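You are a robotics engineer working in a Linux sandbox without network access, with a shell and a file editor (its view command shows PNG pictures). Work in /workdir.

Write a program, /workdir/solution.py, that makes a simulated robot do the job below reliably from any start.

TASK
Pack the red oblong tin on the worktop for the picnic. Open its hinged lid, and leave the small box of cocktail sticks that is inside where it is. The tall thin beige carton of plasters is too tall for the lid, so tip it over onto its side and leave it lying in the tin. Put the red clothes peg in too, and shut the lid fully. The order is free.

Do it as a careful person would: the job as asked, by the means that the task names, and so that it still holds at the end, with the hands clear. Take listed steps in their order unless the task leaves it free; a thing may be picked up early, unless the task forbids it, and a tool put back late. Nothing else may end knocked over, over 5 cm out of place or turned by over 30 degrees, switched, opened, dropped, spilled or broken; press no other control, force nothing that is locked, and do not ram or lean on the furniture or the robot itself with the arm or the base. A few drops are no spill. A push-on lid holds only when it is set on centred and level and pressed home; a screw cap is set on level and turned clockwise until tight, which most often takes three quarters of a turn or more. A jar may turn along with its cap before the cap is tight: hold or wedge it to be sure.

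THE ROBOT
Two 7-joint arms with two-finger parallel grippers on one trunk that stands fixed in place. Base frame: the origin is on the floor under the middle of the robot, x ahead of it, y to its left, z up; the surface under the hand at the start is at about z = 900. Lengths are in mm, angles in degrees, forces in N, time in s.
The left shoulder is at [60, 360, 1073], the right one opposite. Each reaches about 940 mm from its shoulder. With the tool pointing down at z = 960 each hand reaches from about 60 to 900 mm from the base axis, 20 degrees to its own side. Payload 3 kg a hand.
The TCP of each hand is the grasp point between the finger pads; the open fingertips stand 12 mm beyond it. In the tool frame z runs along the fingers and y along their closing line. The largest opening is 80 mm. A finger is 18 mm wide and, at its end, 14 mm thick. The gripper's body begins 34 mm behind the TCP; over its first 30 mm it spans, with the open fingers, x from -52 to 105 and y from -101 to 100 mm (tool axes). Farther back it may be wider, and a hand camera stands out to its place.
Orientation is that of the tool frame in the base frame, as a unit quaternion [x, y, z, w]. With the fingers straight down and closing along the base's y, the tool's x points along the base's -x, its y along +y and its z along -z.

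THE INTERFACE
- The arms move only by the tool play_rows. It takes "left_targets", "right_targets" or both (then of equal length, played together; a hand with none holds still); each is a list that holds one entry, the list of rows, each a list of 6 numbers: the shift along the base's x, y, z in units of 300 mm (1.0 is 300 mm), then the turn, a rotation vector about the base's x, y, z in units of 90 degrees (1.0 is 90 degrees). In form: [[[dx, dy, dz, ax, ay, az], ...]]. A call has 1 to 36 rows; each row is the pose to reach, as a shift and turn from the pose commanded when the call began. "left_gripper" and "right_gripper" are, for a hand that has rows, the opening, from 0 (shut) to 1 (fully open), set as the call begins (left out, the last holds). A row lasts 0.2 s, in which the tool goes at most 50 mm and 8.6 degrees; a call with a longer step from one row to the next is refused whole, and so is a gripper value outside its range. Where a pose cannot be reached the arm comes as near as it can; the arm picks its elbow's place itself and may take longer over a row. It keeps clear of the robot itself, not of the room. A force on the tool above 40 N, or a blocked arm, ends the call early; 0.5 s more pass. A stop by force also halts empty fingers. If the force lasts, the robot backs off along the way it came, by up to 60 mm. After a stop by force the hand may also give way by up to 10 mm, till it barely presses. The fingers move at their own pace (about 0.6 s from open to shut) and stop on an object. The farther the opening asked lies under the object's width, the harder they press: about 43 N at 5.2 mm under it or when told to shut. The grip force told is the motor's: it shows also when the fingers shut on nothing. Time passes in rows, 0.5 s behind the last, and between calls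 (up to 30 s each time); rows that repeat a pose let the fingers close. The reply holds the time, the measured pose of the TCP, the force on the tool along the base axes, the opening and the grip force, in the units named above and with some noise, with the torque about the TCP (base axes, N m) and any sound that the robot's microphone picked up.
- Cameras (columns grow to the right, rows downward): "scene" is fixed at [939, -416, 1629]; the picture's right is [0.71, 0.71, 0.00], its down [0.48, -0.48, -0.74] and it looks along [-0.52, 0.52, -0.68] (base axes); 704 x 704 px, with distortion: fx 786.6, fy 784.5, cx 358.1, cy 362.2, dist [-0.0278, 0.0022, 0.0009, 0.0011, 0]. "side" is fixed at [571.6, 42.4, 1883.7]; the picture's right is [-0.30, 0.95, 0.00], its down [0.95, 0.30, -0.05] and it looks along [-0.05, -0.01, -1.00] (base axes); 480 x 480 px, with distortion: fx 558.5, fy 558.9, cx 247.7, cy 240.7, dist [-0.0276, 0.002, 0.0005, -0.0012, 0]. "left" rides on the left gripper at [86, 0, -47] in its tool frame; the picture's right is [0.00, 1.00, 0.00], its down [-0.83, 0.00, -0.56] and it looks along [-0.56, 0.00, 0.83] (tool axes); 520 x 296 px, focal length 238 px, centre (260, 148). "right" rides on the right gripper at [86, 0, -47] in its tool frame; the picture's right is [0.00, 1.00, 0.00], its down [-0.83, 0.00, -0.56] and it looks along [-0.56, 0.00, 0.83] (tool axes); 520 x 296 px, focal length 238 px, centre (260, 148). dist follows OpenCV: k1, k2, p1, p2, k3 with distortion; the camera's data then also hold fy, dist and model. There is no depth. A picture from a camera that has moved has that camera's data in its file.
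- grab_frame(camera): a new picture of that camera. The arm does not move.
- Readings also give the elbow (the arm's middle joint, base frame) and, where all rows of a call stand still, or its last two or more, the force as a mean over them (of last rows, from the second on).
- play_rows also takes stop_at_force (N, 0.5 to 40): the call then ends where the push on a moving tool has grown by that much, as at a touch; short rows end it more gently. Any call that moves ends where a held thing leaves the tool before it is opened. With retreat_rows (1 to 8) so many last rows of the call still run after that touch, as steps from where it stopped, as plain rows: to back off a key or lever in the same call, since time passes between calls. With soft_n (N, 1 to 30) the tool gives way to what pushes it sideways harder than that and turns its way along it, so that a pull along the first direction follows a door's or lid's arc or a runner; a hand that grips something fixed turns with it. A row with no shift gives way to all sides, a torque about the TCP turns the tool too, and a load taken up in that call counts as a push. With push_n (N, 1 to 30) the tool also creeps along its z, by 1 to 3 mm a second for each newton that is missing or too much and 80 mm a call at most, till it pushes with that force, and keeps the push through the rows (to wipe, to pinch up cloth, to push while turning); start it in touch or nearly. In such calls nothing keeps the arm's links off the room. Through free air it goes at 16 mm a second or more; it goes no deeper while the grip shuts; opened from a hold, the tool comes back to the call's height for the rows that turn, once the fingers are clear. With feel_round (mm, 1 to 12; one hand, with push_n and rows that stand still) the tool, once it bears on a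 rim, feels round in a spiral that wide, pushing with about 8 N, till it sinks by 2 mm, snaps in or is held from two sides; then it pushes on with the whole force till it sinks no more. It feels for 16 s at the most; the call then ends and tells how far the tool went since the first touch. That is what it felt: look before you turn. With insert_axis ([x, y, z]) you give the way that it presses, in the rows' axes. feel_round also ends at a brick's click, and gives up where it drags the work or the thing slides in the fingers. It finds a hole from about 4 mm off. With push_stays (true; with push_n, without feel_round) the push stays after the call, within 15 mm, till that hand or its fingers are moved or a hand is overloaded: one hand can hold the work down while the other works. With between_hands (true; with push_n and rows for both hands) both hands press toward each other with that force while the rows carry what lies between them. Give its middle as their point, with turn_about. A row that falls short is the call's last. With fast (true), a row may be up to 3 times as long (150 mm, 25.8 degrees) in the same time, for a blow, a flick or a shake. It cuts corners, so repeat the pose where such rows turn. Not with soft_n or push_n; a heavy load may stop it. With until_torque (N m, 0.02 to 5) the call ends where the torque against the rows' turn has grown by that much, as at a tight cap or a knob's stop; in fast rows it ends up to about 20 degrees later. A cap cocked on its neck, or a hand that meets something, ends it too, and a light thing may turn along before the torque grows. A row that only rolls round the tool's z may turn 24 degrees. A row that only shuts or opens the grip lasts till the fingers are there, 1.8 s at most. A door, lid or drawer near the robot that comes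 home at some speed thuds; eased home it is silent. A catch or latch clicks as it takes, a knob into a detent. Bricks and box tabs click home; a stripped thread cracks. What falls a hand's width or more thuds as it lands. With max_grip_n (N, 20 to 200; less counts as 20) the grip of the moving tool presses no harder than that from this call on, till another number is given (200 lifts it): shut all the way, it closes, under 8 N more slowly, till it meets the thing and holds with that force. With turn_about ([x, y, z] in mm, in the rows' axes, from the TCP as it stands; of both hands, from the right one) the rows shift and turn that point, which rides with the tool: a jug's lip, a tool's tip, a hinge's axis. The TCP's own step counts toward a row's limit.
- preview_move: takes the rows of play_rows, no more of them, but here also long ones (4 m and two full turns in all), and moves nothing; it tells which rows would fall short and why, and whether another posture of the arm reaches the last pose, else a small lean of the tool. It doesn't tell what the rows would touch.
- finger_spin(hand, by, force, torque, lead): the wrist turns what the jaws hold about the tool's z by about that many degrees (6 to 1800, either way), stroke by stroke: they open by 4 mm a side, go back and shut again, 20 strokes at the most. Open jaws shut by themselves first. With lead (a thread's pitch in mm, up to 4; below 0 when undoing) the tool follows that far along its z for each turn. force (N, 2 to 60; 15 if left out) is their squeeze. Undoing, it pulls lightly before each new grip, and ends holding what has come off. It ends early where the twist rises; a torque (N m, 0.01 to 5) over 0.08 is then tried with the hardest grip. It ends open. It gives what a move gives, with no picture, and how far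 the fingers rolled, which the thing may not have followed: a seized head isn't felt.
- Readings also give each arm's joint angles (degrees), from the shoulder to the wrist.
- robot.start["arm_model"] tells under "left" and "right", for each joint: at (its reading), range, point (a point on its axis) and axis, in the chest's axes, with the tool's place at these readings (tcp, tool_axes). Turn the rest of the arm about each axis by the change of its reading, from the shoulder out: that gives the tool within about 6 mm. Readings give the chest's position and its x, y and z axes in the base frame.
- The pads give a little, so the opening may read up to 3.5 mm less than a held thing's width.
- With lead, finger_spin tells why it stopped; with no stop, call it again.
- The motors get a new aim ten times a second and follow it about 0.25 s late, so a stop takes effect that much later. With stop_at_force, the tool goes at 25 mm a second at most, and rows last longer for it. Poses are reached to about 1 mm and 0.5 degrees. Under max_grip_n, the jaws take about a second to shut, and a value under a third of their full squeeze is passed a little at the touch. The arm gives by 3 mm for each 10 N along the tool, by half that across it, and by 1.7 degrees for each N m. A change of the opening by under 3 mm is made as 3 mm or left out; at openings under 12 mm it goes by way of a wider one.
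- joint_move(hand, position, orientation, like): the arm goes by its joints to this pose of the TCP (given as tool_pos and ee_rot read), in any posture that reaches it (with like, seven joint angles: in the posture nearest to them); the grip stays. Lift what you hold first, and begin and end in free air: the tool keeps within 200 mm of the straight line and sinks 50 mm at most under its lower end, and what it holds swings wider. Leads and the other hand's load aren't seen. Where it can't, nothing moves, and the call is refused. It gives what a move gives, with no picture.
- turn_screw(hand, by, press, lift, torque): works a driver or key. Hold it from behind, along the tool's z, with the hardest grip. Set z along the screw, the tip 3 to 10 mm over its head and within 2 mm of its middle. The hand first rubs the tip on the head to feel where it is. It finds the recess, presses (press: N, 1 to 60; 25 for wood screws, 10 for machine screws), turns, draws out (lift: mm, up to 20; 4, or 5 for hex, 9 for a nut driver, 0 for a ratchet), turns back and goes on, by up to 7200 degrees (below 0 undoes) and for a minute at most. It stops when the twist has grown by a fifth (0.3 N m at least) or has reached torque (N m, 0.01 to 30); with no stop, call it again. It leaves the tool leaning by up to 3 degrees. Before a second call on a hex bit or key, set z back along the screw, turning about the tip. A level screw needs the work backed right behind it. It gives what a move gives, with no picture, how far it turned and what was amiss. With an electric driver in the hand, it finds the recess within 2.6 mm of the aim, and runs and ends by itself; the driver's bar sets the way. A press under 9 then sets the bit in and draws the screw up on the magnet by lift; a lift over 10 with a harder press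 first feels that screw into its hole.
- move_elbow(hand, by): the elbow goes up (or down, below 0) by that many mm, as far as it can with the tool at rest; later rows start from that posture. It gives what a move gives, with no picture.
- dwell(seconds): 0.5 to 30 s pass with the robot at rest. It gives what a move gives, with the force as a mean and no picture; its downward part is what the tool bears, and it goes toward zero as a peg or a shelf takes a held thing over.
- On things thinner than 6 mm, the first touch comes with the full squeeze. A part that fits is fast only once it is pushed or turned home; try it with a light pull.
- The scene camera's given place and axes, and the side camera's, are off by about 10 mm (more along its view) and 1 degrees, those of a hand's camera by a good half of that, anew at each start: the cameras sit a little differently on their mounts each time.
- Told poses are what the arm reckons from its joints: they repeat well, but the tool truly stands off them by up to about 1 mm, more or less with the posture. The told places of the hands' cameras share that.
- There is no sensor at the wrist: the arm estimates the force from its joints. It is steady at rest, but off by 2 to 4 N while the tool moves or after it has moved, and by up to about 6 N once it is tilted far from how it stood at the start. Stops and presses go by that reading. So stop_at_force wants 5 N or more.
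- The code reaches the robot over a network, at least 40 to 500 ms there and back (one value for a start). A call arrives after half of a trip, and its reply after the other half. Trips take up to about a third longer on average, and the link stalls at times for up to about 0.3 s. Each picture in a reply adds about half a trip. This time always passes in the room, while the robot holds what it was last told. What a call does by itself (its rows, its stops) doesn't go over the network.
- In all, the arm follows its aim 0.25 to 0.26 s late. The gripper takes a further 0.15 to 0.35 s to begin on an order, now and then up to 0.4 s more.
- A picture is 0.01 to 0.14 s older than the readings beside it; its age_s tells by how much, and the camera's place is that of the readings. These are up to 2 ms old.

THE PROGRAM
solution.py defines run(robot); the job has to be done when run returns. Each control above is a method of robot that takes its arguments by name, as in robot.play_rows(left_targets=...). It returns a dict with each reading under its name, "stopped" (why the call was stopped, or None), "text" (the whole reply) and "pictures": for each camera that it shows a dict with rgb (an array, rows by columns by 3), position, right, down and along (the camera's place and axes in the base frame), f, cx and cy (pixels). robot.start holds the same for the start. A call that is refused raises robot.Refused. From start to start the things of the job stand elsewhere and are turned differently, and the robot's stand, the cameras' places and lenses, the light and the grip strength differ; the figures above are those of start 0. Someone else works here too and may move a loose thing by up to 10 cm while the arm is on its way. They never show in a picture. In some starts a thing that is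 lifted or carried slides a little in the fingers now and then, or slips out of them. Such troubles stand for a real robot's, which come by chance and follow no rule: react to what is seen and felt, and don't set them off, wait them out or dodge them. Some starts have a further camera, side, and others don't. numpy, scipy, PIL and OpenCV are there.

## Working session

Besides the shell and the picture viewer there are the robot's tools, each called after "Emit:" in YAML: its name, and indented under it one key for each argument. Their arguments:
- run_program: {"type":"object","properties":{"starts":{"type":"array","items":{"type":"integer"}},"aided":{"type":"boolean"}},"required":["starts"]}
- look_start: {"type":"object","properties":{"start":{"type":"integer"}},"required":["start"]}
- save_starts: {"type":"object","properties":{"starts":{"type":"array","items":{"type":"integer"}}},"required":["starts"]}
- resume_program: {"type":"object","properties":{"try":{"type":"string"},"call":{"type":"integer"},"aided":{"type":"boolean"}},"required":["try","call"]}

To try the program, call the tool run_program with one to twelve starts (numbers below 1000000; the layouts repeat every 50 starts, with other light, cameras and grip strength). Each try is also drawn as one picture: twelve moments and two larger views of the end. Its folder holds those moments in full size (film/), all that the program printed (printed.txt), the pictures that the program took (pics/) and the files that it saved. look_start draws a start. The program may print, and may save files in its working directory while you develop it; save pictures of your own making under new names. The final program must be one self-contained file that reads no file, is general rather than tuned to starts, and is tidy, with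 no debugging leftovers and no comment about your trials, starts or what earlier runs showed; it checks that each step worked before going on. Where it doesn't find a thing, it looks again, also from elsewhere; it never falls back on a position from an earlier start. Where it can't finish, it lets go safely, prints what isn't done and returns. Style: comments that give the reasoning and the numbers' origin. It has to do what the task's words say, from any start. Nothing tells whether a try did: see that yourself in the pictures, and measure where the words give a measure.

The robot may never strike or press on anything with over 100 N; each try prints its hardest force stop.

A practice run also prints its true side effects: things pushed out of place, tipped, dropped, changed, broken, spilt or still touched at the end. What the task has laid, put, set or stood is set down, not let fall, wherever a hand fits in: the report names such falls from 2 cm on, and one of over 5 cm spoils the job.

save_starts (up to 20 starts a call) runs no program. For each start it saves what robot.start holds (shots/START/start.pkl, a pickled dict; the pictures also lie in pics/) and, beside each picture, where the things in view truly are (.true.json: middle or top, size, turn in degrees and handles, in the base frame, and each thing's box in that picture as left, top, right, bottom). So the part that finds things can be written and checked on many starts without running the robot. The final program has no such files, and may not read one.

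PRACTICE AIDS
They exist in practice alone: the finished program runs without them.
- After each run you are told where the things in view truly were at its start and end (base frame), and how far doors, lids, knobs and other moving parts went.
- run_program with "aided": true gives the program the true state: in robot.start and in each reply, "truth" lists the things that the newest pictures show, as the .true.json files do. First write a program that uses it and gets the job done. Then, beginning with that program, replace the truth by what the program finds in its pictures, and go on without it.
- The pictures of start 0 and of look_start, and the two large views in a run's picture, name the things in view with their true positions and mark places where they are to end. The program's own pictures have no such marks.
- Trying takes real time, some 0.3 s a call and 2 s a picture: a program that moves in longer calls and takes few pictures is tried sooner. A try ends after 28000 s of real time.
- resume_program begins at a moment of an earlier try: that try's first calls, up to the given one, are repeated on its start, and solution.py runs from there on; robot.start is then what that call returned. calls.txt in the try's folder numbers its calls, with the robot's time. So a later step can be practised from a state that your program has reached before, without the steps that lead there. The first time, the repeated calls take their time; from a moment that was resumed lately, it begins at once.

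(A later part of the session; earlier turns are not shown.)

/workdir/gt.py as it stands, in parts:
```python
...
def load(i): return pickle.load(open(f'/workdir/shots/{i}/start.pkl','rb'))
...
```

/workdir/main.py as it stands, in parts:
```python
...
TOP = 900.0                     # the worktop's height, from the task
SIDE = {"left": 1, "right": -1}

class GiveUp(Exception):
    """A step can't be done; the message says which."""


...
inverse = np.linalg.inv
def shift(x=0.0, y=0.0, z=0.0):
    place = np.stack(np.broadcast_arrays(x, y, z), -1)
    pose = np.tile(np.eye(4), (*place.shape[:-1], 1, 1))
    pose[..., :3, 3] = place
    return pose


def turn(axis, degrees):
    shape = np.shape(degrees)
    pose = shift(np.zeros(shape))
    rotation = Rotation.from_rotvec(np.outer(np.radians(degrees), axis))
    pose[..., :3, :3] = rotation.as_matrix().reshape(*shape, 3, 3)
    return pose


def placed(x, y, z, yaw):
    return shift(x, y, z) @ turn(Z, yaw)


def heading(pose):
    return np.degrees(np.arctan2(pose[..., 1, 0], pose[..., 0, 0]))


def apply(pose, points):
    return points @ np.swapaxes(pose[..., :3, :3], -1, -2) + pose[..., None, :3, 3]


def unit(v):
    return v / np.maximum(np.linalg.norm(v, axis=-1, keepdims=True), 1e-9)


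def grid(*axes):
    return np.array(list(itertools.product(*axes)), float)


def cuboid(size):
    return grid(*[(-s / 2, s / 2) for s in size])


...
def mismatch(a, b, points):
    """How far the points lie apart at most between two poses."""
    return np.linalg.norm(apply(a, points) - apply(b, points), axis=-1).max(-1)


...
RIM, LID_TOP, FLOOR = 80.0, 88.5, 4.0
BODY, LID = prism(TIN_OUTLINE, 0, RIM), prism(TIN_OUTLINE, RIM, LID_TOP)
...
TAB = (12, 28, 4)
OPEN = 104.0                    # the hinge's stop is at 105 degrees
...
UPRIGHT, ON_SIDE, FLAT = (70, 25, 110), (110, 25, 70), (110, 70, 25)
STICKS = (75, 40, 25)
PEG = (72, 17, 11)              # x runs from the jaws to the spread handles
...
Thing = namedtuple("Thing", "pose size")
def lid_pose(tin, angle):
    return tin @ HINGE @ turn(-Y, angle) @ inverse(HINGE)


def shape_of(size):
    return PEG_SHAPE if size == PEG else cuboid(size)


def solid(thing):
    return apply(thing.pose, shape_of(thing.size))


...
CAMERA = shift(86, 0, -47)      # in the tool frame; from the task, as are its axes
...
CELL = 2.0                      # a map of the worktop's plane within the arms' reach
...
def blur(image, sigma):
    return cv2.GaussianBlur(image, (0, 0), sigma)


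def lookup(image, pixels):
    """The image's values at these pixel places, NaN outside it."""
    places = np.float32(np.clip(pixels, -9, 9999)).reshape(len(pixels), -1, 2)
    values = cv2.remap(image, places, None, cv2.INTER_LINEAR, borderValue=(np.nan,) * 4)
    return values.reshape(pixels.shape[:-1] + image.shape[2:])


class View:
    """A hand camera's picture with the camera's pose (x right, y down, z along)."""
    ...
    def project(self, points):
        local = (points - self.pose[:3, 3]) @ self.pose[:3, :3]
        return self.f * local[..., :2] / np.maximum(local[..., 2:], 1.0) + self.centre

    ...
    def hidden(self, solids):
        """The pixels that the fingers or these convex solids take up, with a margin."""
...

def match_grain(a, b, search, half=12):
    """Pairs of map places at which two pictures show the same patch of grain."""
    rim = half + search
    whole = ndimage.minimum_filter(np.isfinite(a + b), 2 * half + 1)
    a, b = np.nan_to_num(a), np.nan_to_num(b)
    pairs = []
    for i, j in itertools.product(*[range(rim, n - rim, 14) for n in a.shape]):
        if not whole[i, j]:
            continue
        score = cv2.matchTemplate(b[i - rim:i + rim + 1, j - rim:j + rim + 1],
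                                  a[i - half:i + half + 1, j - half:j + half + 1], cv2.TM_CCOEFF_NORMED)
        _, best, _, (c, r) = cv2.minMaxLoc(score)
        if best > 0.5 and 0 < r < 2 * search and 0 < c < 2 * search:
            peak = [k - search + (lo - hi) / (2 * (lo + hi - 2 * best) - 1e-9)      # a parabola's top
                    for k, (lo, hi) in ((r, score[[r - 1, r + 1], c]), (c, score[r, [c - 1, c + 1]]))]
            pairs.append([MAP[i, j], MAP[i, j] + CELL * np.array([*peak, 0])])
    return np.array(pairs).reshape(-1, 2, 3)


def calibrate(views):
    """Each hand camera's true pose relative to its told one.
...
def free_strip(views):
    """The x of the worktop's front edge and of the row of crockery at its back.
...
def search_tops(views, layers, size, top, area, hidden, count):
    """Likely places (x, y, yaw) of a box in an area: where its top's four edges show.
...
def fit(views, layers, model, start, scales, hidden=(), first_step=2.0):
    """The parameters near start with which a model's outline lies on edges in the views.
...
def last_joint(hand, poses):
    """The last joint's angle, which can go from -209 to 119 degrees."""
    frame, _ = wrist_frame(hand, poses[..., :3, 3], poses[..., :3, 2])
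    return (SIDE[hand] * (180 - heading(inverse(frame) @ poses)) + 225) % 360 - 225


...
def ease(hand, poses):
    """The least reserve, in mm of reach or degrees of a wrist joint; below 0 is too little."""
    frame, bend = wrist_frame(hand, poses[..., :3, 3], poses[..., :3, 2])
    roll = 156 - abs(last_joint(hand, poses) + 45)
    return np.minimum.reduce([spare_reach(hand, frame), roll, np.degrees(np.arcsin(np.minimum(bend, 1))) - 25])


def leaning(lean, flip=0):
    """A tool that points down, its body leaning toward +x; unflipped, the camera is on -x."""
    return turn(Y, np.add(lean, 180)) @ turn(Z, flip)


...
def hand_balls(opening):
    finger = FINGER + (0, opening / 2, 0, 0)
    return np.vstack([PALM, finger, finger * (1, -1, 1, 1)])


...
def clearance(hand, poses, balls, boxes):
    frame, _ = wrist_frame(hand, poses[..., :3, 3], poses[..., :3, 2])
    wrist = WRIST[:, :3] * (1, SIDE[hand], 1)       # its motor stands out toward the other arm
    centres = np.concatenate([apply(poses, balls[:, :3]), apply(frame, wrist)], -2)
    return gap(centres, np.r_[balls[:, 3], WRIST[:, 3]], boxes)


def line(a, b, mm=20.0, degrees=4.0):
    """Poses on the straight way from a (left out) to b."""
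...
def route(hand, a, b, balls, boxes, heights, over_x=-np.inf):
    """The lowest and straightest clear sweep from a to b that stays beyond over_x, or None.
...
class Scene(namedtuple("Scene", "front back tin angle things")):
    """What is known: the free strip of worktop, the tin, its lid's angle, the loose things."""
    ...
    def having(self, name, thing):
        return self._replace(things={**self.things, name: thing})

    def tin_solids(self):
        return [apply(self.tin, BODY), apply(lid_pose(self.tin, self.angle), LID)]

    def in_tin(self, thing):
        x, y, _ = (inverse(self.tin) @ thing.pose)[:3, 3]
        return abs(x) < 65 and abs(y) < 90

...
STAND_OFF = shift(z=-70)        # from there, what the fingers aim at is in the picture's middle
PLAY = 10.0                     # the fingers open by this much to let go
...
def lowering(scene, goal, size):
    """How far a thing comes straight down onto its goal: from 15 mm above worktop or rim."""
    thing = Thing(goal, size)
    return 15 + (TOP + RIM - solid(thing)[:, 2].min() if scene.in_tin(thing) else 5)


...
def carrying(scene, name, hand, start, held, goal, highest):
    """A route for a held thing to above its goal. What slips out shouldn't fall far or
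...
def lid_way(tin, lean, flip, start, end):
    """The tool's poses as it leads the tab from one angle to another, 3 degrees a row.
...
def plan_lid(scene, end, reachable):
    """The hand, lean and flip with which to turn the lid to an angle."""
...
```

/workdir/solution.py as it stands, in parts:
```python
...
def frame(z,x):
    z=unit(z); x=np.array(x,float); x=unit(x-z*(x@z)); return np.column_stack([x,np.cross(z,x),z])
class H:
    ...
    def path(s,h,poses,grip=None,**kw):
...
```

```bash
cd /workdir && cat >> parts/40_find.py <<'EOF'
def standing(size, base=TOP):
    """The model of a thing that rests on a level surface."""
    return lambda x, y, yaw: [apply(placed(x, y, base + size[2] / 2, yaw), shape_of(size))]


def fit_tin(views, tin, angle, hidden=(), first_step=2.0):
    """The tin's pose and lid angle near the given ones, and how well they fit."""
    def model(x, y, yaw, lid=0.0):
        pose = placed(x, y, TOP, yaw)
        parts = [apply(pose, BODY), apply(lid_pose(pose, lid), LID)]
        return parts if angle else [np.concatenate(parts, -2)]

    count = 4 if angle else 3
    found, quality, _ = fit(views, tin_layers, model, (*tin[:2, 3], heading(tin), angle)[:count],
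                            (1, 1, 0.6, 0.6)[:count], hidden, first_step)
    return placed(*found[:2], TOP, found[2]), found[3] if angle else 0.0, quality


def find_tin(views, area):
    """The shut or open tin anywhere in an area. A shut one may come out back to front."""
    fits = []
    for layers, top, angles in ((red_layers, LID_TOP, [0]), (tin_layers, RIM, [OPEN, 75, 45])):
        for x, y, yaw in search_tops(views, layers, (180, 130), TOP + top, area, [], 2):
            fits += [fit_tin(views, placed(x, y, TOP, yaw + way), angle)
                     for angle in angles for way in ((90, -90) if angle else [90])]
    return max(fits, key=lambda f: f[2])


def lettering(views, tin):
    """How strongly the wall at the tin's +x is patterned, or None if no view shows it."""
    wall = apply(tin, grid([65], np.arange(-50, 50, CELL), np.arange(20, 66, CELL))).reshape(50, -1, 3)
    found = []
    for view in views:
        pixels = view.project(wall)
        green = np.log(lookup(np.where(view.hidden([]), np.nan, view.rgb[..., 1]), pixels) + 10)
        if unit(view.pose[:3, 3] - wall[25, 11]) @ tin[:3, 0] > 0.15 and np.isfinite(green).all():
            found.append(np.std(green - blur(green, 3)))
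    return max(found, default=None)


def fit_thing(views, layers, thing, hidden, first_step=2.0):
    """A resting thing near the given pose, and how well it fits."""
    pose, size = thing
    base = pose[2, 3] - size[2] / 2
    (x, y, yaw), quality, outlines = fit(views, layers, standing(size, base), (*pose[:2, 3], heading(pose)),
                                         (1, 1, 115 / size[0]), hidden, first_step)
    return Thing(placed(x, y, pose[2, 3], yaw), size), quality * min(outlines / 0.5, 1)


def find_thing(views, layers, sizes, base, area, hidden, count):
    """The best fit of a thing of one of these sizes on a level surface, and its quality."""
    best = None, 0.0
    for size in sizes:
        for x, y, yaw in search_tops(views, layers, size, base + size[2], area, hidden, count):
            fits = [fit_thing(views, layers, Thing(placed(x, y, base + size[2] / 2, yaw + way), size), hidden)
                    for way in ((0, 180) if size == PEG else [0])]
            best = max([best, *fits], key=lambda f: f[1])
            if best[1] > SURE:
                return best
    return best


def fit_held(view, layers, held):
    """A held thing's pose in the tool's frame, and how well it fits. The pads leave it
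    free only to slide along x and z and to swivel about y."""
    def slid(x, z, pitch):
        return shift(x, 0, z) @ turn(Y, pitch) @ held.pose

    found, quality, _ = fit([view], layers, lambda *p: [apply(view.tool @ slid(*p), shape_of(held.size))],
                            (0, 0, 0), (1, 1, 1), first_step=4.0)
    return Thing(slid(*found), held.size), quality


EOF
python3 - <<'EOF'
import re
p='/workdir/parts/40_find.py'
s=open(p).read()
s='SURE, FAIR = 0.55, 0.47        # true outlines fit at 0.5 to 0.8, chance ones at up to 0.43\n\n\n'+s
open(p,'w').write(s)
p='/workdir/parts/30_view.py'
s=open(p).read()
s=s.replace('''def match_grain(''','''def bright_layers(view):
    """In the dark tin, the carton is simply the bright thing."""
    return np.log(view.rgb[..., 1:2] + 20) / 0.5


def match_grain(''')
open(p,'w').write(s)
p='/workdir/parts/10_base.py'
s=open(p).read()
s=s.replace('''class GiveUp(Exception):
    """A step can't be done; the message says which."""
''','''class Mishap(Exception):
    """A step went wrong; after a fresh look it is tried again."""


class GiveUp(Exception):
    """A step can't be done; the message says which."""
''')
open(p,'w').write(s)
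EOF
cat >> parts/60_plan.py <<'EOF'
def plan_look(scene, target, toward, at_work):
    """A hand and pose from which the camera sees a point from about that direction."""
    yaws, leans, distances = grid(np.arange(0, 360, 30), (0, 12, 24, 34), (280, 330)).T
    tools = turn(Z, yaws) @ leaning(leans)
    cameras = tools @ CAMERA
    tools[:, :3, 3] = target - distances[:, None] * cameras[:, :3, 2] - cameras[:, :3, 3]
    off = np.degrees(np.arccos(np.clip(-cameras[:, :3, 2] @ unit(toward), -1, 1)))
    offers = []
    for hand in SIDE:
        spare, room = ease(hand, tools), clearance(hand, tools[:, None], hand_balls(80), scene.boxes())[:, 0]
        costs = 2 * off + distances / 10 + np.maximum(30 - spare, 0) + 15 * (hand != at_work[0])
        costs += abs(last_joint(hand, tools) - last_joint(hand, at_work[1][hand])) / 15
        costs[(spare < 5) | (room < 20)] = np.inf
        offers.append((costs.min(), hand, tools[np.argmin(costs)]))
    cost, hand, pose = min(offers, key=lambda o: o[0])
    return (hand, pose) if cost < np.inf else None


EOF
cat > parts/70_robot.py <<'EOF'
# --------------------------------------------------------------- the robot

class Arms:
    """The robot's controls in terms of poses."""

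    def __init__(self, robot):
        self.robot, self.reading = robot, robot.start
        self.mounts = dict.fromkeys(SIDE, np.eye(4))

    def pose(self, hand):
        pose = shift(*self.reading[f"{hand}_tool_pos"])
        pose[:3, :3] = Rotation.from_quat(self.reading[f"{hand}_ee_rot"]).as_matrix()
        return pose

    def width(self, hand):
        return self.reading[f"{hand}_width"]

    def rows(self, hand, poses):
        """Rows count from the commanded pose, but a stop resets that; the measured one
        is always within 1 mm of it."""
        start, poses = self.pose(hand), np.array(poses)
        turns = Rotation.from_matrix(poses[:, :3, :3] @ start[:3, :3].T).as_rotvec(degrees=True)
        return {f"{hand}_targets": [np.hstack([(poses[:, :3, 3] - start[:3, 3]) / 300, turns / 90]).tolist()]}

    def move(self, hand, poses, pace=40.0, **options):
        """Go through the poses at about pace mm a row. Gives how far short of the last it ends."""
        way = [self.pose(hand), *poses]
        fine = np.concatenate([way[:1], *[line(a, b, pace / 6, pace / 36) for a, b in zip(way, way[1:])]])
        turns = Rotation.from_matrix(fine[1:, :3, :3] @ np.swapaxes(fine[:-1, :3, :3], 1, 2)).magnitude()
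        steps = np.maximum(np.linalg.norm(np.diff(fine[:, :3, 3], axis=0), axis=1), 6 * np.degrees(turns))
        rows = fine[1:][np.diff(np.cumsum(steps) // pace, append=np.inf) > 0]
        # With 20 rows a call, no row's turn from the call's start comes to 180 degrees.
        for first in range(0, len(rows), 20):
            self.reading = self.robot.play_rows(**self.rows(hand, rows[first:first + 20]), **options)
            if self.reading["stopped"]:
                break
        return mismatch(self.pose(hand), way[-1], cuboid((60, 60, 60)))

    def feel(self, hand, *poses):
        """A slow move that ends at a touch; under 6 N the force's own drift would end it."""
        return self.move(hand, poses, 5.0, stop_at_force=6)

    def grip(self, hand, opening):
        """Set the fingers, with the least force that can be asked for. Gives their width."""
        self.reading = self.robot.play_rows(**self.rows(hand, [self.pose(hand)] * 8), max_grip_n=20,
                                            **{f"{hand}_gripper": min(opening / 80, 1)})
        return self.width(hand)

    def reaches(self, hand, poses):
        """Whether the arm itself finds that it can go through the poses from where it is."""
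        picked = np.array(poses)[np.unique(np.linspace(0, len(poses) - 1, 36).round().astype(int))]
        return f"{hand} hand would fall short" not in self.robot.preview_move(**self.rows(hand, picked))

    def look(self, hand):
        view = View(hand, self.robot.grab_frame(camera=hand)["pictures"][hand], self.width(hand))
        view.pose = view.told @ self.mounts[hand]
        return view


EOF
cat > parts/80_job.py <<'EOF'
# ----------------------------------------------------------------- the job

# For the left hand, mirrored for the right: x, y, z, yaw, lean. The views overlap widely
# and come from all round, and the hand stays above the open lid (220 mm).
SURVEY = [(590, 120, 1200, 55, 0), (560, 380, 1200, 0, 0), (640, 170, 1200, -90, 0), (650, 220, 1170, 180, 30)]
PARK = (420, 500, 1250, -45, 0)
SIZES = {"carton": (UPRIGHT, ON_SIDE, FLAT), "peg": (PEG,), "sticks": (STICKS,)}
LAYERS = {"carton": card_layers, "peg": red_layers}
LAYERS_IN_TIN = {"carton": bright_layers, "peg": red_layers, "sticks": green_layers}
# How much nearer the back row than planned the hand may come, and how high it may carry.
LEEWAYS = ((0, 1110), (0, 1230), (18, 1230), (40, 1230))


def posture(hand, x, y, z, yaw, lean):
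    return placed(x, SIDE[hand] * y, z, SIDE[hand] * yaw) @ leaning(lean)


class Job:
    def __init__(self, robot):
        self.arms = Arms(robot)
        self.scene = None
        self.at_work = "right"      # the other hand is parked
        self.holding = False

    # ---- getting about

    def way_to(self, hand, pose):
        """Empty, the hand crosses above the upright carton's height, wherever that may be."""
        boxes = self.scene.boxes() if self.scene else [(shift(700, 0, TOP), (2000, 3000, 2))]
        return route(hand, self.arms.pose(hand), pose, hand_balls(80), boxes, np.arange(1075, 1300, 30))

    def follow(self, hand, legs, pace, **options):
        for leg in legs:
            if mismatch(self.arms.pose(hand), leg[-1], cuboid((60, 60, 60))) > 1.5:
                if self.arms.move(hand, leg, pace, **options) > 12 and (self.arms.reading["stopped"] or leg is legs[-1]):
                    raise Mishap(f"the {hand} hand didn't get where it was sent")

    def use(self, hand):
        if hand != self.at_work:
            self.go(self.at_work, posture(self.at_work, *PARK))
            self.at_work = hand

    def go(self, hand, pose, opening=80):
        self.use(hand)
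        legs = self.way_to(hand, pose)
        if legs is None:
            raise Mishap(f"the {hand} hand has no clear way")
        self.follow(hand, legs[:1], 40)
        self.follow(hand, legs[1:], 40, **{f"{hand}_gripper": opening / 80})
        if abs(self.arms.width(hand) - opening) > 3:
            self.arms.grip(hand, opening)

    def reachable(self, hand, way):
        self.use(hand)
        legs = self.way_to(hand, way[0])
        return legs is not None and self.arms.reaches(hand, [*legs[1][::6], legs[1][-1], *way])

    # ---- looking

    def look_at(self, target, toward=Z):
        """A list of the one view of a point, empty if no hand gets there."""
        plan = plan_look(self.scene, target, toward, (self.at_work, {h: self.arms.pose(h) for h in SIDE}))
        if plan is None:
            return []
        self.go(*plan)
        return [self.arms.look(plan[0])]

    def survey(self):
        """Look over the whole worktop and find everything afresh."""
        views = []
        for hand in sorted(SIDE, key=lambda h: (h == self.at_work) == (self.scene is None)):
            for place in SURVEY:
                self.go(hand, posture(hand, *place))
                views.append(self.arms.look(hand))
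        if self.scene is None:
            self.arms.mounts = calibrate(views)
            self.scene = Scene(*free_strip(views), None, 0.0, {})
        area = (self.scene.front - 10, -600), (self.scene.back, 600)
        tin, angle, quality = find_tin(views, area)
        note("tin", tin, angle, quality)
        if quality < 0.4:
            raise Mishap("the tin isn't to be seen")
        self.scene = self.scene._replace(tin=tin, angle=angle, things=self.scene.things if angle == 0 and False else {})
        if angle == 0:
            self.find_front(views)
        else:
            self.look_inside()
        for name in ("carton", "peg"):
            if name not in self.scene.things:
                self.find_outside(name, views, area)

    def find_front(self, views):
        """The tab is on the wall that bears the lettering: its contrast is 0.17 and more,
        the plain wall's under 0.08."""
        tins = [self.scene.tin, self.scene.tin @ turn(Z, 180)]
        for tin in sorted(tins, key=lambda t: t[0, 0]):
            if all(lettering(views, t) is None for t in tins):
                views = views + self.look_at(apply(tin, np.array([(65, 0, 45)]))[0], tin[:3, 0] + 1.4 * Z)
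        note("lettering", [lettering(views, t) for t in tins])
        self.scene = self.scene._replace(tin=max(tins, key=lambda t: lettering(views, t) or 0.12))

    def find_outside(self, name, views, area):
        """Where the views don't show the thing, look straight down at more places."""
        middle = (self.scene.front + self.scene.back) / 2
        for more in ([], grid([middle], (-380, -130, 130, 380), [TOP])):
            views = views + [view for place in more for view in self.look_at(place)]
            thing, quality = find_thing(views, LAYERS[name], SIZES[name], TOP, area, self.scene.tin_solids(), 10)
            note(name, thing, quality)
            if quality > FAIR:
                self.scene = self.scene.having(name, thing)
                return
        raise Mishap(f"the {name} isn't to be seen")

    def look_inside(self):
        """Measure the open tin and what lies in it."""
        scene = self.scene
        views = self.look_at(scene.tin[:3, 3])
        self.refit_tin(views)
        scene = self.scene
        corners = apply(scene.tin, grid((-50, 50), (-75, 75), [0]))[:, :2]
        for name in ("sticks", "carton", "peg"):
            if name in scene.things and not scene.in_tin(scene.things[name]):
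                continue
            sizes = (ON_SIDE, FLAT, UPRIGHT) if name == "carton" else SIZES[name]
            thing, quality = find_thing(views, LAYERS_IN_TIN[name], sizes, TOP + FLOOR, (corners.min(0), corners.max(0)), [], 4)
            note("inside", name, thing, quality)
            if quality > FAIR and scene.in_tin(thing):
                self.scene = self.scene.having(name, thing)

    def refit_tin(self, views, hidden=()):
        scene = self.scene
        outside = [solid(t) for t in scene.things.values() if not scene.in_tin(t)]
        tin, angle, quality = fit_tin(views, scene.tin, scene.angle, [*outside, *hidden], 4.0)
        note("tin", tin, angle, quality)
        if quality < 0.3:
            raise Mishap("the tin isn't where it was")
        moved = tin @ inverse(scene.tin)
        things = {n: Thing(moved @ t.pose, t.size) if scene.in_tin(t) else t for n, t in scene.things.items()}
        self.scene = scene._replace(tin=tin, angle=angle, things=things)
        return moved

    def refit_thing(self, name, view):
        scene = self.scene
        thing, quality = fit_thing([view], LAYERS[name], scene.things[name], scene.tin_solids())
        note(name, thing, quality)
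        if quality < 0.3:
            raise Mishap(f"the {name} isn't where it was")
        self.scene = scene.having(name, thing)
        return thing

    # ---- handling

    def take(self, name, hand, grasp):
        """Grip a thing and lift it 20 mm. Gives the thing in the tool's frame."""
        self.go(hand, self.scene.things[name].pose @ grasp.reach @ STAND_OFF, grasp.opening)
        thing = self.refit_thing(name, self.arms.look(hand))
        tool = thing.pose @ grasp.reach
        if self.arms.feel(hand, tool @ shift(z=-55), tool) > 4:
            raise Mishap(f"the fingers met something on their way to the {name}")
        self.arms.grip(hand, 0)
        self.holding = True
        self.check_grip(name, hand, grasp)
        self.arms.feel(hand, shift(z=20) @ tool)
        return Thing(inverse(grasp.hold), thing.size)

    def check_grip(self, name, hand, grasp):
        note("width", self.arms.width(hand), grasp.width)
        if not -5 < self.arms.width(hand) - grasp.width < 5:
            self.holding = self.arms.width(hand) > 3
            raise Mishap(f"the {name} isn't in the fingers as it should be")

    def check_hold(self, name, hand, grasp, held):
        """The held thing as it now sits in the fingers, and the view that shows it."""
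        self.check_grip(name, hand, grasp)
        view = self.arms.look(hand)
        seen, quality = fit_held(view, LAYERS[name], held)
        note("held", inverse(held.pose) @ seen.pose, quality, held)
        return held, view

    def carry(self, name, hand, held, goal):
        for deeper, highest in LEEWAYS:
            scene = self.scene._replace(back=self.scene.back + deeper)
            legs = carrying(scene, name, hand, self.arms.pose(hand), held, goal, highest + 25)
            if legs:
                return self.follow(hand, legs, 25)
        raise Mishap(f"there is no clear way for the {name}")

    def put(self, name, hand, grasp, held, goal):
        """Carry a held thing to above its goal, lower it and let go."""
        packing = self.scene.in_tin(Thing(goal, held.size))
        self.carry(name, hand, held, goal)
        held, view = self.check_hold(name, hand, grasp, held)
        if packing:
            goal = self.refit_tin([view], [apply(view.tool, solid(held))]) @ goal
        tool = goal @ inverse(held.pose)
        above = shift(z=lowering(self.scene, goal, held.size)) @ tool
        short = self.arms.feel(hand, above, tool)
        note("put short", short, self.arms.reading["stopped"])
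        if short > 12:
            self.arms.feel(hand, above)
            raise Mishap(f"the {name} met something on its way down")
        self.check_grip(name, hand, grasp)
        self.arms.grip(hand, self.arms.width(hand) + PLAY)
        self.holding = False
        self.arms.feel(hand, self.arms.pose(hand) @ STAND_OFF)

    def transfer(self, name, move):
        hand, grasp, goal = move
        note("move", name, hand, goal, grasp.cost)
        held = self.take(name, hand, grasp)
        held, _ = self.check_hold(name, hand, grasp, held)
        self.put(name, hand, grasp, held, goal)
        self.scene = self.scene.having(name, settled(Thing(goal, held.size)))
        if self.scene.in_tin(self.scene.things[name]):
            self.look_inside()
        else:
            self.refit_thing(name, self.arms.look(hand))

    def turn_lid(self, end):
        """Lead the lid by its tab. The pinch is so light that the tab swivels between the pads."""
        hand, lean, flip = plan_lid(self.scene, end, self.reachable)
        note("lid", hand, lean, flip)
        self.go(hand, lid_way(self.scene.tin, lean, flip, self.scene.angle, end)[0] @ STAND_OFF, 45)
        self.refit_tin([self.arms.look(hand)])
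        way = lid_way(self.scene.tin, lean, flip, self.scene.angle, end)
        if self.arms.feel(hand, way[0] @ shift(z=-40), way[0]) > 4:
            raise Mishap("the fingers met something on their way to the tab")
        width = self.arms.grip(hand, TAB[1] - 2.2)
        note("tab width", width)
        if width < TAB[1] - 1.2:
            raise Mishap("the tab isn't between the fingers")
        short = self.arms.move(hand, way[1:], 7.0, stop_at_force=12)
        note("lid short", short, self.arms.width(hand), self.arms.reading["stopped"])
        self.arms.grip(hand, 45)
        self.arms.feel(hand, self.arms.pose(hand) @ shift(z=-30))
        self.scene = self.scene._replace(angle=end)
        return hand

    def press_lid(self, hand):
        """Press the lid home with shut fingers. Their height at the touch tells if it is."""
        tool = self.arms.pose(hand)
        lowest = 12 * -tool[2, 2] + 9 * abs(tool[2, 0])
        tool[:3, 3] = apply(self.scene.tin, np.array([(40, 0, LID_TOP + lowest)]))[0]
        self.arms.move(hand, [shift(z=25) @ tool], 20, **{f"{hand}_gripper": 0})
        self.arms.feel(hand, shift(z=-4) @ tool)
        gape = self.arms.pose(hand)[2, 3] - tool[2, 3]
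        note("gape", gape, self.arms.reading[f"{hand}_contact_force"], self.arms.reading["stopped"])
        self.arms.move(hand, [shift(z=60) @ tool], 20)

    # ---- the order of things

    def plan(self, name):
        for deeper, highest in LEEWAYS:
            scene = self.scene._replace(back=self.scene.back + deeper)
            for planner in (plan_packing, plan_setting_out):
                move = planner(scene, name, highest, self.reachable)
                if move:
                    return move
        return None

    def packs(self, name, move):
        return self.scene.in_tin(Thing(move.goal, None))

    def work(self):
        self.survey()
        for name in ("carton", "peg"):
            move = self.plan(name)
            if move and not self.packs(name, move):
                self.transfer(name, move)
        self.turn_lid(OPEN)
        self.look_inside()
        for name in ("carton", "peg"):
            for _ in range(3):
                move = self.plan(name)
                if move is None:
                    raise GiveUp(f"no way to pack the {name}")
                self.transfer(name, move)
                if self.packs(name, move):
                    break
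        self.press_lid(self.turn_lid(0))
        self.go(self.at_work, posture(self.at_work, *PARK))


def run(robot):
    try:
        Job(robot).work()
    except (GiveUp, Mishap) as reason:
        print("Not done:", reason)
EOF
python3 - <<'EOF'
p='/workdir/parts/20_things.py'
s=open(p).read()
s=s.rstrip()+'''


def settled(thing):
    """How a thing that is let go in this pose comes to rest: on its lowest face."""
    pose, size = thing
    if size != PEG and abs(pose[2, 0]) > 0.7:
        size = size[::-1]
    x, y, _ = pose[:3, 3]
    return Thing(placed(x, y, solid(thing)[:, 2].min() + size[2] / 2, heading(pose @ turn(Z, 90)) - 90), size)


'''
open(p,'w').write(s)
EOF
cat > tail.py <<'EOF'


# ---- dev tail
import pickle, time as _time, traceback
_LOG, _VIEWS, _J = [], [], []
def _fmt(v):
    if isinstance(v, Thing): return _fmt(v.pose) + 'h%d' % v.size[2]
    if isinstance(v, np.ndarray) and v.shape == (4, 4):
        return '(%.1f %.1f %.1f|%.1f p%.1f)' % (*v[:3, 3], heading(v), np.degrees(np.arcsin(np.clip(-v[2, 0], -1, 1))))
    if isinstance(v, (float, np.floating)): return '%.2f' % v
    if isinstance(v, (list, tuple, np.ndarray)): return '[' + ' '.join(_fmt(x) for x in v) + ']'
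    return str(v)
def note(*a):
    t = _J[0].arms.reading['time_s'] if _J else 0
    _LOG.append('%5.0f v%d ' % (t, len(_VIEWS) - 1) + ' '.join(_fmt(v) for v in a))
class _Spy:
    def __init__(s, r): s.r = r; s.start = r.start; s.Refused = r.Refused; s.calls = []
    def __getattr__(s, n):
        def f(**k):
            out = getattr(s.r, n)(**k)
            s.calls.append((n, k, {a: b for a, b in out.items() if a != 'pictures'}))
            if n == 'grab_frame':
                h = k['camera']; j = _J[0]
                _VIEWS.append(dict(hand=h, picture=out['pictures'][h], truth=out.get('truth'), width=j.arms.width(h), scene=None if j.scene is None else tuple(j.scene[:4]) + ({n: tuple(t) for n, t in j.scene.things.items()},),
                                   where=[f.name for f in traceback.extract_stack()[-6:-2]], call=len(s.calls)))
            if n == 'preview_move' and any('fall short' in a for a in out): note('PREVIEW', out['text'][:300])
            if n == 'play_rows' and (out['stopped'] or 'short' in out['text'] or 'sound' in out['text'] or 'hear' in out['text']):
                note('call', len(s.calls), out['stopped'], {a: b for a, b in out.items() if a not in s.start and a not in ('truth', 'stopped')})
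            return out
        return f
_run, _init = run, Job.__init__
def _new_init(self, robot):
    _init(self, robot); _J.append(self)
Job.__init__ = _new_init
def run(robot):
    spy = _Spy(robot); t0 = _time.process_time()
    try:
        _run(spy)
    except Exception:
        note(traceback.format_exc()); print('CRASH', traceback.format_exc()[-300:])
    finally:
        note('cpu', _time.process_time() - t0)
        open('log.txt', 'w').write('\n'.join(_LOG) + '\n')
        pickle.dump(dict(views=_VIEWS, mounts=_J[0].arms.mounts, calls=spy.calls), open('log.pkl', 'wb'))
EOF
cat > build.sh <<'EOF'
cd /workdir; python3 -c "import dev" && cat main.py tail.py > solution.py && python3 -m pyflakes solution.py 2>/dev/null; wc -l solution.py
EOF
sh build.sh; python3 - <<'EOF'
import sys; sys.path.insert(0,'/workdir')
from dev import *
import gt
for i in (0,7,13):
    st=gt.load(i)
    for hand in SIDE:
        a=shift(*st[hand+'_tool_pos']); a[:3,:3]=Rotation.from_quat(st[hand+'_ee_rot']).as_matrix()
        for p in [PARK]*(hand=='right')+SURVEY+[PARK]:
            b=posture(hand,*p)
            legs=route(hand,a,b,hand_balls(80),[(shift(700, 0, TOP), (2000, 3000, 2))],np.arange(1075,1300,30))
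            print(i,hand,p,None if legs is None else [len(l) for l in legs],round(float(ease(hand,b))),round(float(last_joint(hand,b)))); a=b
    if i==0: continue
    break
EOF
```

```text
1226 solution.py
0 left (590, 120, 1200, 55, 0) [2, 13, 2] 32 79
0 left (560, 380, 1200, 0, 0) [2, 22, 2] 48 -2
0 left (640, 170, 1200, -90, 0) [2, 19, 2] 54 -72
0 left (650, 220, 1170, 180, 30) [2, 24, 2] 13 -156
0 left (420, 500, 1250, -45, 0) [2, 25, 2] 54 -66
0 right (420, 500, 1250, -45, 0) [2, 20, 2] 54 -66
0 right (590, 120, 1200, 55, 0) [2, 38, 2] 32 79
0 right (560, 380, 1200, 0, 0) [2, 22, 2] 48 -2
0 right (640, 170, 1200, -90, 0) [2, 19, 2] 54 -72
0 right (650, 220, 1170, 180, 30) [2, 24, 2] 13 -156
0 right (420, 500, 1250, -45, 0) [2, 25, 2] 54 -66
7 left (590, 120, 1200, 55, 0) [2, 17, 2] 32 79
7 left (560, 380, 1200, 0, 0) [2, 22, 2] 48 -2
7 left (640, 170, 1200, -90, 0) [2, 19, 2] 54 -72
7 left (650, 220, 1170, 180, 30) [2, 24, 2] 13 -156
7 left (420, 500, 1250, -45, 0) [2, 25, 2] 54 -66
7 right (420, 500, 1250, -45, 0) [2, 22, 2] 54 -66
7 right (590, 120, 1200, 55, 0) [2, 38, 2] 32 79
7 right (560, 380, 1200, 0, 0) [2, 22, 2] 48 -2
7 right (640, 170, 1200, -90, 0) [2, 19, 2] 54 -72
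7 right (650, 220, 1170, 180, 30) [2, 24, 2] 13 -156
7 right (420, 500, 1250, -45, 0) [2, 25, 2] 54 -66
```

Emit:
run_program:
  starts: [1,4,5,7]
  aided: true

```text
start 1: the program ran to its end; ended at 187 s after 76 calls; force stops 0; side effects: none; picture: runs/007_start1/film.png
truly, at the start (base frame, mm): crackers tin lid middle [702.0, 23.0, 985.0], turned to -0.0 degrees (shut 0.0, open 105.0); fabric plasters box middle [697.0, 380.0, 955.0], turned -98.0 degrees; clothes peg middle [740.0, -244.0, 905.0], turned 20.0 degrees; crackers tin middle [703.0, 23.0, 940.0], turned -85.0 degrees
truly, at the end (base frame, mm): crackers tin lid middle [800.0, 32.0, 1047.0], turned to 96.5 degrees (shut 0.0, open 105.0); fabric plasters box middle [675.0, 201.0, 935.0], turned -135.0 degrees; crackers tin top [725.0, 25.0, 904.0], turned -85.0 degrees; clothes peg middle [670.0, -157.0, 905.0], turned 69.0 degrees; crackers tin middle [725.0, 25.0, 940.0], turned -85.0 degrees; cocktail sticks box middle [731.0, -39.0, 916.0], turned 5.0 degrees; clothes peg jaw middle [678.0, -161.0, 905.0], turned to -0.0 degrees (shut 0.0, open 17.0); orange half middle [860.0, -20.0, 929.0], turned 0.0 degrees; orange half middle [860.0, 60.0, 929.0], turned 0.0 degrees; fruit board middle [860.0, 20.0, 905.0], turned 0.0 degrees; juice glass middle [840.0, -170.0, 945.0], turned 0.0 degrees; linen top drawer middle [710.0, -1.0, 770.0], slid to 0.0 (shut 0.0, open 380.0); milk jug middle [840.0, 252.0, 955.0], turned 130.0 degrees; egg middle [824.0, -298.0, 931.0], turned 0.0 degrees; egg middle [876.0, -298.0, 931.0], turned 0.0 degrees; coffee mill crank middle [1050.0, 105.0, 1122.0], turned to 0.0 degrees (shut 0.0, open 360.0)
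truly, parts that move: crackers tin lid turns from 0 (shut) to 105 (open) degrees: -0 at the start, -0 to 96.5 on the way, 96.5 at the end; coffee mill crank turns from 0 (shut) to 360 (open) degrees: 0 at the start, 0 to 0 on the way, 0 at the end; coffee mill drawer slides from 0 (shut) to 75 (open) mm: -0 at the start, -0 to -0 on the way, -0 at the end; clothes peg jaw turns from 0 (shut) to 17 (open) degrees: -0 at the start, -0 to -0 on the way, -0 at the end; egg boiler switch turns from 0 (shut) to 30 (open) degrees: -0 at the start, -0 to -0 on the way, -0 at the end; linen top drawer slides from 0 (shut) to 380 (open) mm: 0 at the start, 0 to 0 on the way, 0 at the end; baking drawer slides from 0 (shut) to 380 (open) mm: 0 at the start, 0 to 0 on the way, 0 at the end; milk frother button slides from 0 (shut) to 3 (open) mm: -0 at the start, -0 to -0 on the way, -0 at the end
Not done: the tin isn't where it was

start 4: the program ran to its end; ended at 148 s after 53 calls; force stops 0; side effects: none; picture: runs/007_start4/film.png
truly, at the start (base frame, mm): crackers tin lid middle [565.0, -116.0, 985.0], turned to -0.0 degrees (shut 0.0, open 105.0); fabric plasters box middle [634.0, 457.0, 955.0], turned 78.0 degrees; clothes peg middle [648.0, -279.0, 905.0], turned 87.0 degrees; crackers tin middle [566.0, -116.0, 940.0], turned -74.0 degrees; clothes peg jaw middle [656.0, -280.0, 905.0], turned to -0.0 degrees (shut 0.0, open 17.0); egg middle [824.0, -350.0, 931.0], turned 0.0 degrees
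truly, at the end (base frame, mm): crackers tin lid middle [663.0, -87.0, 1047.0], turned to 96.3 degrees (shut 0.0, open 105.0); fabric plasters box middle [686.0, 172.0, 935.0], turned 158.0 degrees; crackers tin top [591.0, -108.0, 904.0], turned -73.0 degrees; clothes peg middle [648.0, -279.0, 905.0], turned 87.0 degrees; crackers tin middle [591.0, -108.0, 940.0], turned -73.0 degrees; cocktail sticks box middle [610.0, -170.0, 916.0], turned 17.0 degrees; clothes peg jaw middle [656.0, -280.0, 905.0], turned to -0.0 degrees (shut 0.0, open 17.0); juice glass middle [840.0, -170.0, 945.0], turned 0.0 degrees; egg middle [824.0, -298.0, 931.0], turned 0.0 degrees; egg middle [824.0, -350.0, 931.0], turned 0.0 degrees; orange half middle [860.0, -20.0, 929.0], turned 0.0 degrees; egg middle [876.0, -298.0, 931.0], turned 0.0 degrees; egg tray middle [850.0, -350.0, 921.0], turned -90.0 degrees; linen top drawer middle [710.0, -1.0, 770.0], slid to 0.0 (shut 0.0, open 380.0); egg middle [824.0, -402.0, 931.0], turned 0.0 degrees; fruit board middle [860.0, 20.0, 905.0], turned 0.0 degrees
truly, parts that move: crackers tin lid turns from 0 (shut) to 105 (open) degrees: -0 at the start, -0 to 96.3 on the way, 96.3 at the end; clothes peg jaw turns from 0 (shut) to 17 (open) degrees: -0 at the start, -0 to -0 on the way, -0 at the end; coffee mill crank turns from 0 (shut) to 360 (open) degrees: 0 at the start, 0 to 0 on the way, 0 at the end; coffee mill drawer slides from 0 (shut) to 75 (open) mm: -0 at the start, -0 to -0 on the way, -0 at the end; egg boiler switch turns from 0 (shut) to 30 (open) degrees: -0 at the start, -0 to -0 on the way, -0 at the end; baking drawer slides from 0 (shut) to 380 (open) mm: 0 at the start, 0 to 0 on the way, 0 at the end; milk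 frother button slides from 0 (shut) to 3 (open) mm: -0 at the start, -0 to -0 on the way, -0 at the end; linen top drawer slides from 0 (shut) to 380 (open) mm: 0 at the start, 0 to 0 on the way, 0 at the end
Not done: the tin isn't where it was

start 5: the program ran to its end; ended at 180 s after 74 calls; force stops 0; side effects: none; picture: runs/007_start5/film.png
truly, at the start (base frame, mm): crackers tin lid middle [589.0, 23.0, 985.0], turned to -0.0 degrees (shut 0.0, open 105.0); fabric plasters box middle [711.0, 309.0, 955.0], turned 14.0 degrees; clothes peg middle [600.0, -167.0, 905.0], turned 140.0 degrees; crackers tin middle [590.0, 23.0, 940.0], turned -81.0 degrees; clothes peg jaw middle [606.0, -161.0, 905.0], turned to -0.0 degrees (shut 0.0, open 17.0)
truly, at the end (base frame, mm): crackers tin lid middle [680.0, 37.0, 1046.0], turned to 102.0 degrees (shut 0.0, open 105.0); fabric plasters box middle [599.0, 26.0, 939.0], turned 72.0 degrees; crackers tin top [600.0, 25.0, 904.0], turned -81.0 degrees; clothes peg middle [600.0, -167.0, 905.0], turned 140.0 degrees; crackers tin middle [600.0, 25.0, 940.0], turned -81.0 degrees; cocktail sticks box middle [609.0, -38.0, 916.0], turned 8.0 degrees; clothes peg jaw middle [606.0, -161.0, 905.0], turned to -0.0 degrees (shut 0.0, open 17.0); orange half middle [860.0, 60.0, 929.0], turned 0.0 degrees; orange half middle [860.0, -20.0, 929.0], turned 0.0 degrees; fruit board middle [860.0, 20.0, 905.0], turned 0.0 degrees; linen top drawer middle [710.0, -1.0, 770.0], slid to 0.0 (shut 0.0, open 380.0); milk jug middle [840.0, 252.0, 955.0], turned 130.0 degrees; juice glass middle [840.0, -170.0, 945.0], turned 0.0 degrees
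truly, parts that move: crackers tin lid turns from 0 (shut) to 105 (open) degrees: -0 at the start, -0 to 102 on the way, 102 at the end; clothes peg jaw turns from 0 (shut) to 17 (open) degrees: -0 at the start, -0 to -0 on the way, -0 at the end; coffee mill crank turns from 0 (shut) to 360 (open) degrees: 0 at the start, 0 to 0 on the way, 0 at the end; coffee mill drawer slides from 0 (shut) to 75 (open) mm: -0 at the start, -0 to -0 on the way, -0 at the end; egg boiler switch turns from 0 (shut) to 30 (open) degrees: -0 at the start, -0 to -0 on the way, -0 at the end; baking drawer slides from 0 (shut) to 380 (open) mm: 0 at the start, 0 to 0 on the way, 0 at the end; milk frother button slides from 0 (shut) to 3 (open) mm: -0 at the start, -0 to -0 on the way, -0 at the end; linen top drawer slides from 0 (shut) to 380 (open) mm: 0 at the start, 0 to 0 on the way, 0 at the end
Not done: no way to pack the peg

start 7: the program ran to its end; ended at 119 s after 46 calls; force stops 0; side effects: none; picture: runs/007_start7/film.png
truly, at the start (base frame, mm): crackers tin lid middle [656.0, -19.0, 985.0], turned to -0.0 degrees (shut 0.0, open 105.0); fabric plasters box middle [694.0, 260.0, 955.0], turned -172.0 degrees; clothes peg middle [780.0, -189.0, 905.0], turned -70.0 degrees; crackers tin middle [656.0, -20.0, 940.0], turned 167.0 degrees
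truly, at the end (base frame, mm): crackers tin lid middle [656.0, -19.0, 985.0], turned to -0.0 degrees (shut 0.0, open 105.0); fabric plasters box middle [683.0, 160.0, 935.0], turned -113.0 degrees; clothes peg middle [808.0, -107.0, 905.0], turned -61.0 degrees; crackers tin middle [656.0, -20.0, 940.0], turned 167.0 degrees; clothes peg jaw middle [800.0, -110.0, 905.0], turned to -0.0 degrees (shut 0.0, open 17.0); juice glass middle [890.0, -220.0, 945.0], turned 0.0 degrees; orange half middle [910.0, -70.0, 929.0], turned 0.0 degrees; fruit board middle [910.0, -30.0, 905.0], turned 0.0 degrees; egg middle [874.0, -348.0, 931.0], turned 0.0 degrees; orange half middle [910.0, 10.0, 929.0], turned 0.0 degrees; linen top drawer middle [760.0, -51.0, 770.0], slid to 0.0 (shut 0.0, open 380.0); egg middle [926.0, -348.0, 931.0], turned 0.0 degrees; egg middle [874.0, -400.0, 931.0], turned 0.0 degrees; egg tray middle [900.0, -400.0, 921.0], turned -90.0 degrees; egg middle [926.0, -400.0, 931.0], turned 0.0 degrees; egg middle [874.0, -452.0, 931.0], turned 0.0 degrees
truly, parts that move: crackers tin lid turns from 0 (shut) to 105 (open) degrees: -0 at the start, -0 to -0 on the way, -0 at the end; clothes peg jaw turns from 0 (shut) to 17 (open) degrees: -0 at the start, -0 to -0 on the way, -0 at the end; linen top drawer slides from 0 (shut) to 380 (open) mm: 0 at the start, 0 to 0 on the way, 0 at the end; baking drawer slides from 0 (shut) to 380 (open) mm: 0 at the start, 0 to 0 on the way, 0 at the end; coffee mill drawer slides from 0 (shut) to 75 (open) mm: -0 at the start, -0 to -0 on the way, -0 at the end; milk frother button slides from 0 (shut) to 3 (open) mm: -0 at the start, -0 to -0 on the way, -0 at the end
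Not done: the peg isn't where it was
```

```bash
cd /workdir && for i in 1 4 5 7; do echo == $i; cut -c1-200 runs/007_start$i/log.txt; done
```

```text
== 1
   36 v7 tin (703.5 23.0 900.0|-174.9 p-0.0) 0.00 0.69
   69 v8 lettering [0.27 None]
   69 v8 carton (697.4 380.2 955.0|81.7 p-0.0)h110 0.67
   69 v8 peg (741.5 -249.3 905.5|19.8 p-0.0)h11 0.74
   77 v8 move carton left (675.0 200.0 935.0|-45.0 p-90.0) 5.00
   80 v9 carton (698.1 382.2 955.0|82.9 p-0.0)h110 0.79
   88 v9 width 24.50 25
   90 v9 width 24.50 25
   90 v10 held (-8.4 -0.0 -7.9|0.0 p5.5) 0.83 (2.7 0.0 44.6|0.0 p30.0)h110
  103 v10 width 24.50 25
  103 v11 held (-6.1 -0.0 15.0|0.0 p1.0) 0.96 (2.7 0.0 44.6|0.0 p30.0)h110
  103 v11 call 39 stopped in row 5 (left hand): the force on the tool changed by as much as was asked; the commanded pose now lies on the row's line, as far along as the tool got {"left joints allow a
  105 v11 put short 3.54 stopped in row 5 (left hand): the force on the tool changed by as much as was asked; the commanded pose now lies on the row's line, as far along as the tool got
  105 v11 width 24.50 25
  111 v12 carton (675.2 200.5 935.0|-44.5 p-0.0)h70 0.89
  120 v12 move peg right (675.0 -160.0 905.5|67.5 p-0.0) 17.50
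  124 v13 peg (742.8 -248.8 905.5|19.4 p-0.0)h11 0.73
  132 v13 width 12.70 13
  134 v13 width 12.70 13
  134 v14 held (-9.4 0.0 6.1|0.0 p-6.0) 0.69 (-4.0 0.0 12.5|180.0 p-20.0)h11
  143 v14 width 12.40 13
  143 v15 held (-2.6 0.0 4.9|0.0 p-6.0) 0.74 (-4.0 0.0 12.5|180.0 p-20.0)h11
  145 v15 put short 0.65 None
  145 v15 width 12.40 13
  151 v16 peg (675.5 -158.2 905.5|68.7 p-0.0)h11 0.70
  155 v16 lid left 20.00 180.00
  159 v17 tin (703.5 23.0 900.0|-174.6 p-0.0) 0.00 0.49
  166 v17 tab width 27.90
  177 v17 lid short 3.38 27.90 None
  187 v18 tin (718.5 24.0 900.0|-172.8 p-0.0) 96.20 0.27
  187 v18 cpu 33.65
== 4
   38 v7 tin (566.0 -116.3 900.0|-163.5 p-0.0) 0.00 0.58
   38 v7 lettering [None 0.02]
   38 v7 carton (633.3 457.0 955.0|77.9 p-0.0)h110 0.63
   38 v7 peg (653.0 -279.5 905.5|87.3 p-0.0)h11 0.74
   74 v7 move carton left (681.0 160.0 935.0|67.5 p-90.0) 0.00
   79 v8 carton (631.8 457.0 955.0|75.0 p-0.0)h110 0.82
   88 v8 width 24.40 25
   89 v8 width 24.40 25
   89 v9 held (5.3 0.0 0.5|0.0 p1.5) 0.78 (14.1 0.0 42.4|0.0 p45.0)h110
   99 v9 width 24.40 25
   99 v10 held (-7.6 -0.0 15.5|0.0 p7.0) 0.75 (14.1 0.0 42.4|0.0 p45.0)h110
  101 v10 put short 0.70 None
  101 v10 width 24.40 25
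  108 v11 carton (680.8 160.8 935.0|67.8 p-0.0)h70 0.67
  113 v11 lid right -10.00 180.00
  118 v12 tin (567.0 -115.8 900.0|-163.2 p-0.0) 0.00 0.65
  126 v12 tab width 27.80
  138 v12 lid short 2.80 27.80 None
  148 v13 tin (576.0 -114.8 900.0|-157.2 p-0.0) 95.00 0.19
  148 v13 cpu 35.95
== 5
   34 v7 tin (589.7 22.4 900.0|-171.6 p-0.0) 0.00 0.62
   34 v7 lettering [None 0.04]
   34 v7 carton (711.3 309.3 955.0|14.2 p-0.0)h110 0.62
   34 v7 peg (602.7 -164.8 905.5|140.1 p-0.0)h11 0.70
   69 v7 move carton left (587.0 200.0 935.0|-6.4 p90.0) 5.00
   75 v8 carton (711.0 308.8 955.0|14.2 p-0.0)h110 0.72
   82 v8 width 24.20 25
   83 v8 width 24.20 25
   83 v9 held (3.0 -0.0 -2.7|0.0 p-1.0) 0.78 (-24.6 0.0 37.3|-0.0 p-60.0)h110
   94 v9 width 24.20 25
   94 v10 held (8.9 -0.0 -4.7|0.0 p-8.0) 0.85 (-24.6 0.0 37.3|-0.0 p-60.0)h110
   94 v10 call 35 stopped in row 5 (left hand): the force on the tool changed by as much as was asked; the commanded pose now lies on the row's line, as far along as the tool got {"left joints allow a
   96 v10 put short 0.87 stopped in row 5 (left hand): the force on the tool changed by as much as was asked; the commanded pose now lies on the row's line, as far along as the tool got
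   96 v10 width 24.20 25
  102 v11 carton (584.8 197.5 935.0|23.8 p-0.0)h70 0.73
  107 v11 lid left 0.00 0.00
  113 v12 tin (591.2 23.4 900.0|-171.3 p-0.0) 0.00 0.56
  119 v12 tab width 27.80
  131 v12 lid short 1.23 27.80 None
  138 v13 tin (599.7 24.4 900.0|-171.3 p-0.0) 100.40 0.65
  138 v13 inside sticks (608.7 -44.3 916.5|6.7 p-0.0)h25 0.21
  143 v13 move carton right (599.7 24.4 939.0|8.7 p-0.0) 4.50
  150 v14 carton (588.0 198.5 935.0|22.2 p-0.0)h70 0.81
  156 v14 width 24.20 25
  157 v14 width 24.20 25
  157 v15 held (0.0 0.0 -3.0|0.0 p-0.0) 0.76 (-18.0 0.0 20.0|180.0 p-0.0)h70
  162 v15 width 24.20 25
  162 v16 held (0.1 0.0 -13.3|0.0 p1.0) 0.77 (-18.0 0.0 20.0|180.0 p-0.0)h70
  162 v16 tin (599.7 24.4 900.0|-171.9 p-0.0) 95.90 0.56
  167 v16 put short 1.36 None
  167 v16 width 24.20 25
  180 v17 tin (600.2 23.4 900.0|-171.6 p-0.0) 100.40 0.69
  180 v17 inside sticks (609.9 -41.7 916.5|11.0 p-0.0)h25 0.36
  180 v17 inside carton (599.7 24.6 939.0|8.3 p-0.0)h70 0.87
  180 v17 cpu 35.28
== 7
   39 v7 tin (656.4 -20.8 900.0|-103.2 p-0.0) 0.00 0.62
   39 v7 lettering [0.03 0.22]
   39 v7 carton (694.6 260.0 955.0|8.3 p-0.0)h110 0.65
   39 v7 peg (777.4 -190.9 905.5|-69.9 p-0.0)h11 0.74
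   39 v7 PREVIEW right hand would fall short: row 21, 22, 23, 24, 25 (row 21: joint 7 at its end (1 is at the shoulder); short by 1.0 mm and 74.0 degrees; another posture of the arm reaches the last p
   39 v7 move carton right (684.0 160.0 935.0|128.6 p90.0) 0.00
   78 v8 carton (697.1 258.5 955.0|5.9 p-0.0)h110 0.73
   86 v8 width 24.30 25
   88 v8 width 24.30 25
   88 v9 held (-0.4 0.0 15.2|0.0 p-0.0) 0.79 (14.1 0.0 42.4|180.0 p-45.0)h110
   99 v9 width 24.30 25
   99 v10 held (-0.7 0.0 15.6|0.0 p-2.0) 0.90 (14.1 0.0 42.4|180.0 p-45.0)h110
  101 v10 put short 0.63 None
  101 v10 width 24.30 25
  108 v11 carton (684.8 159.5 935.0|157.2 p-0.0)h70 0.89
  108 v11 PREVIEW right hand would fall short: row 7, 8, 10, 11 (row 7: joint 7 at its end (1 is at the shoulder); short by 8.0 mm and 73.0 degrees; another posture of the arm reaches the last pose)
  108 v11 PREVIEW right hand would fall short: row 7, 8, 11, 12, 13, 14 (row 7: joint 7 at its end (1 is at the shoulder); short by 8.0 mm and 73.0 degrees; another posture of the arm reaches the last
  108 v11 PREVIEW right hand would fall short: row 7, 8, 11, 12, 13, 14, 15 (row 7: joint 7 at its end (1 is at the shoulder); short by 8.0 mm and 73.0 degrees; another posture of the arm reaches the 
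  108 v11 PREVIEW right hand would fall short: row 7, 8, 10, 11 (row 7: joint 7 at its end (1 is at the shoulder); short by 8.0 mm and 73.0 degrees; another posture of the arm reaches the last pose)
  108 v11 move peg right (684.0 -280.0 905.5|-22.5 p-0.0) 17.50
  118 v12 peg (777.4 -190.9 905.5|-69.9 p-0.0)h11 0.00
  118 v12 cpu 35.71
```

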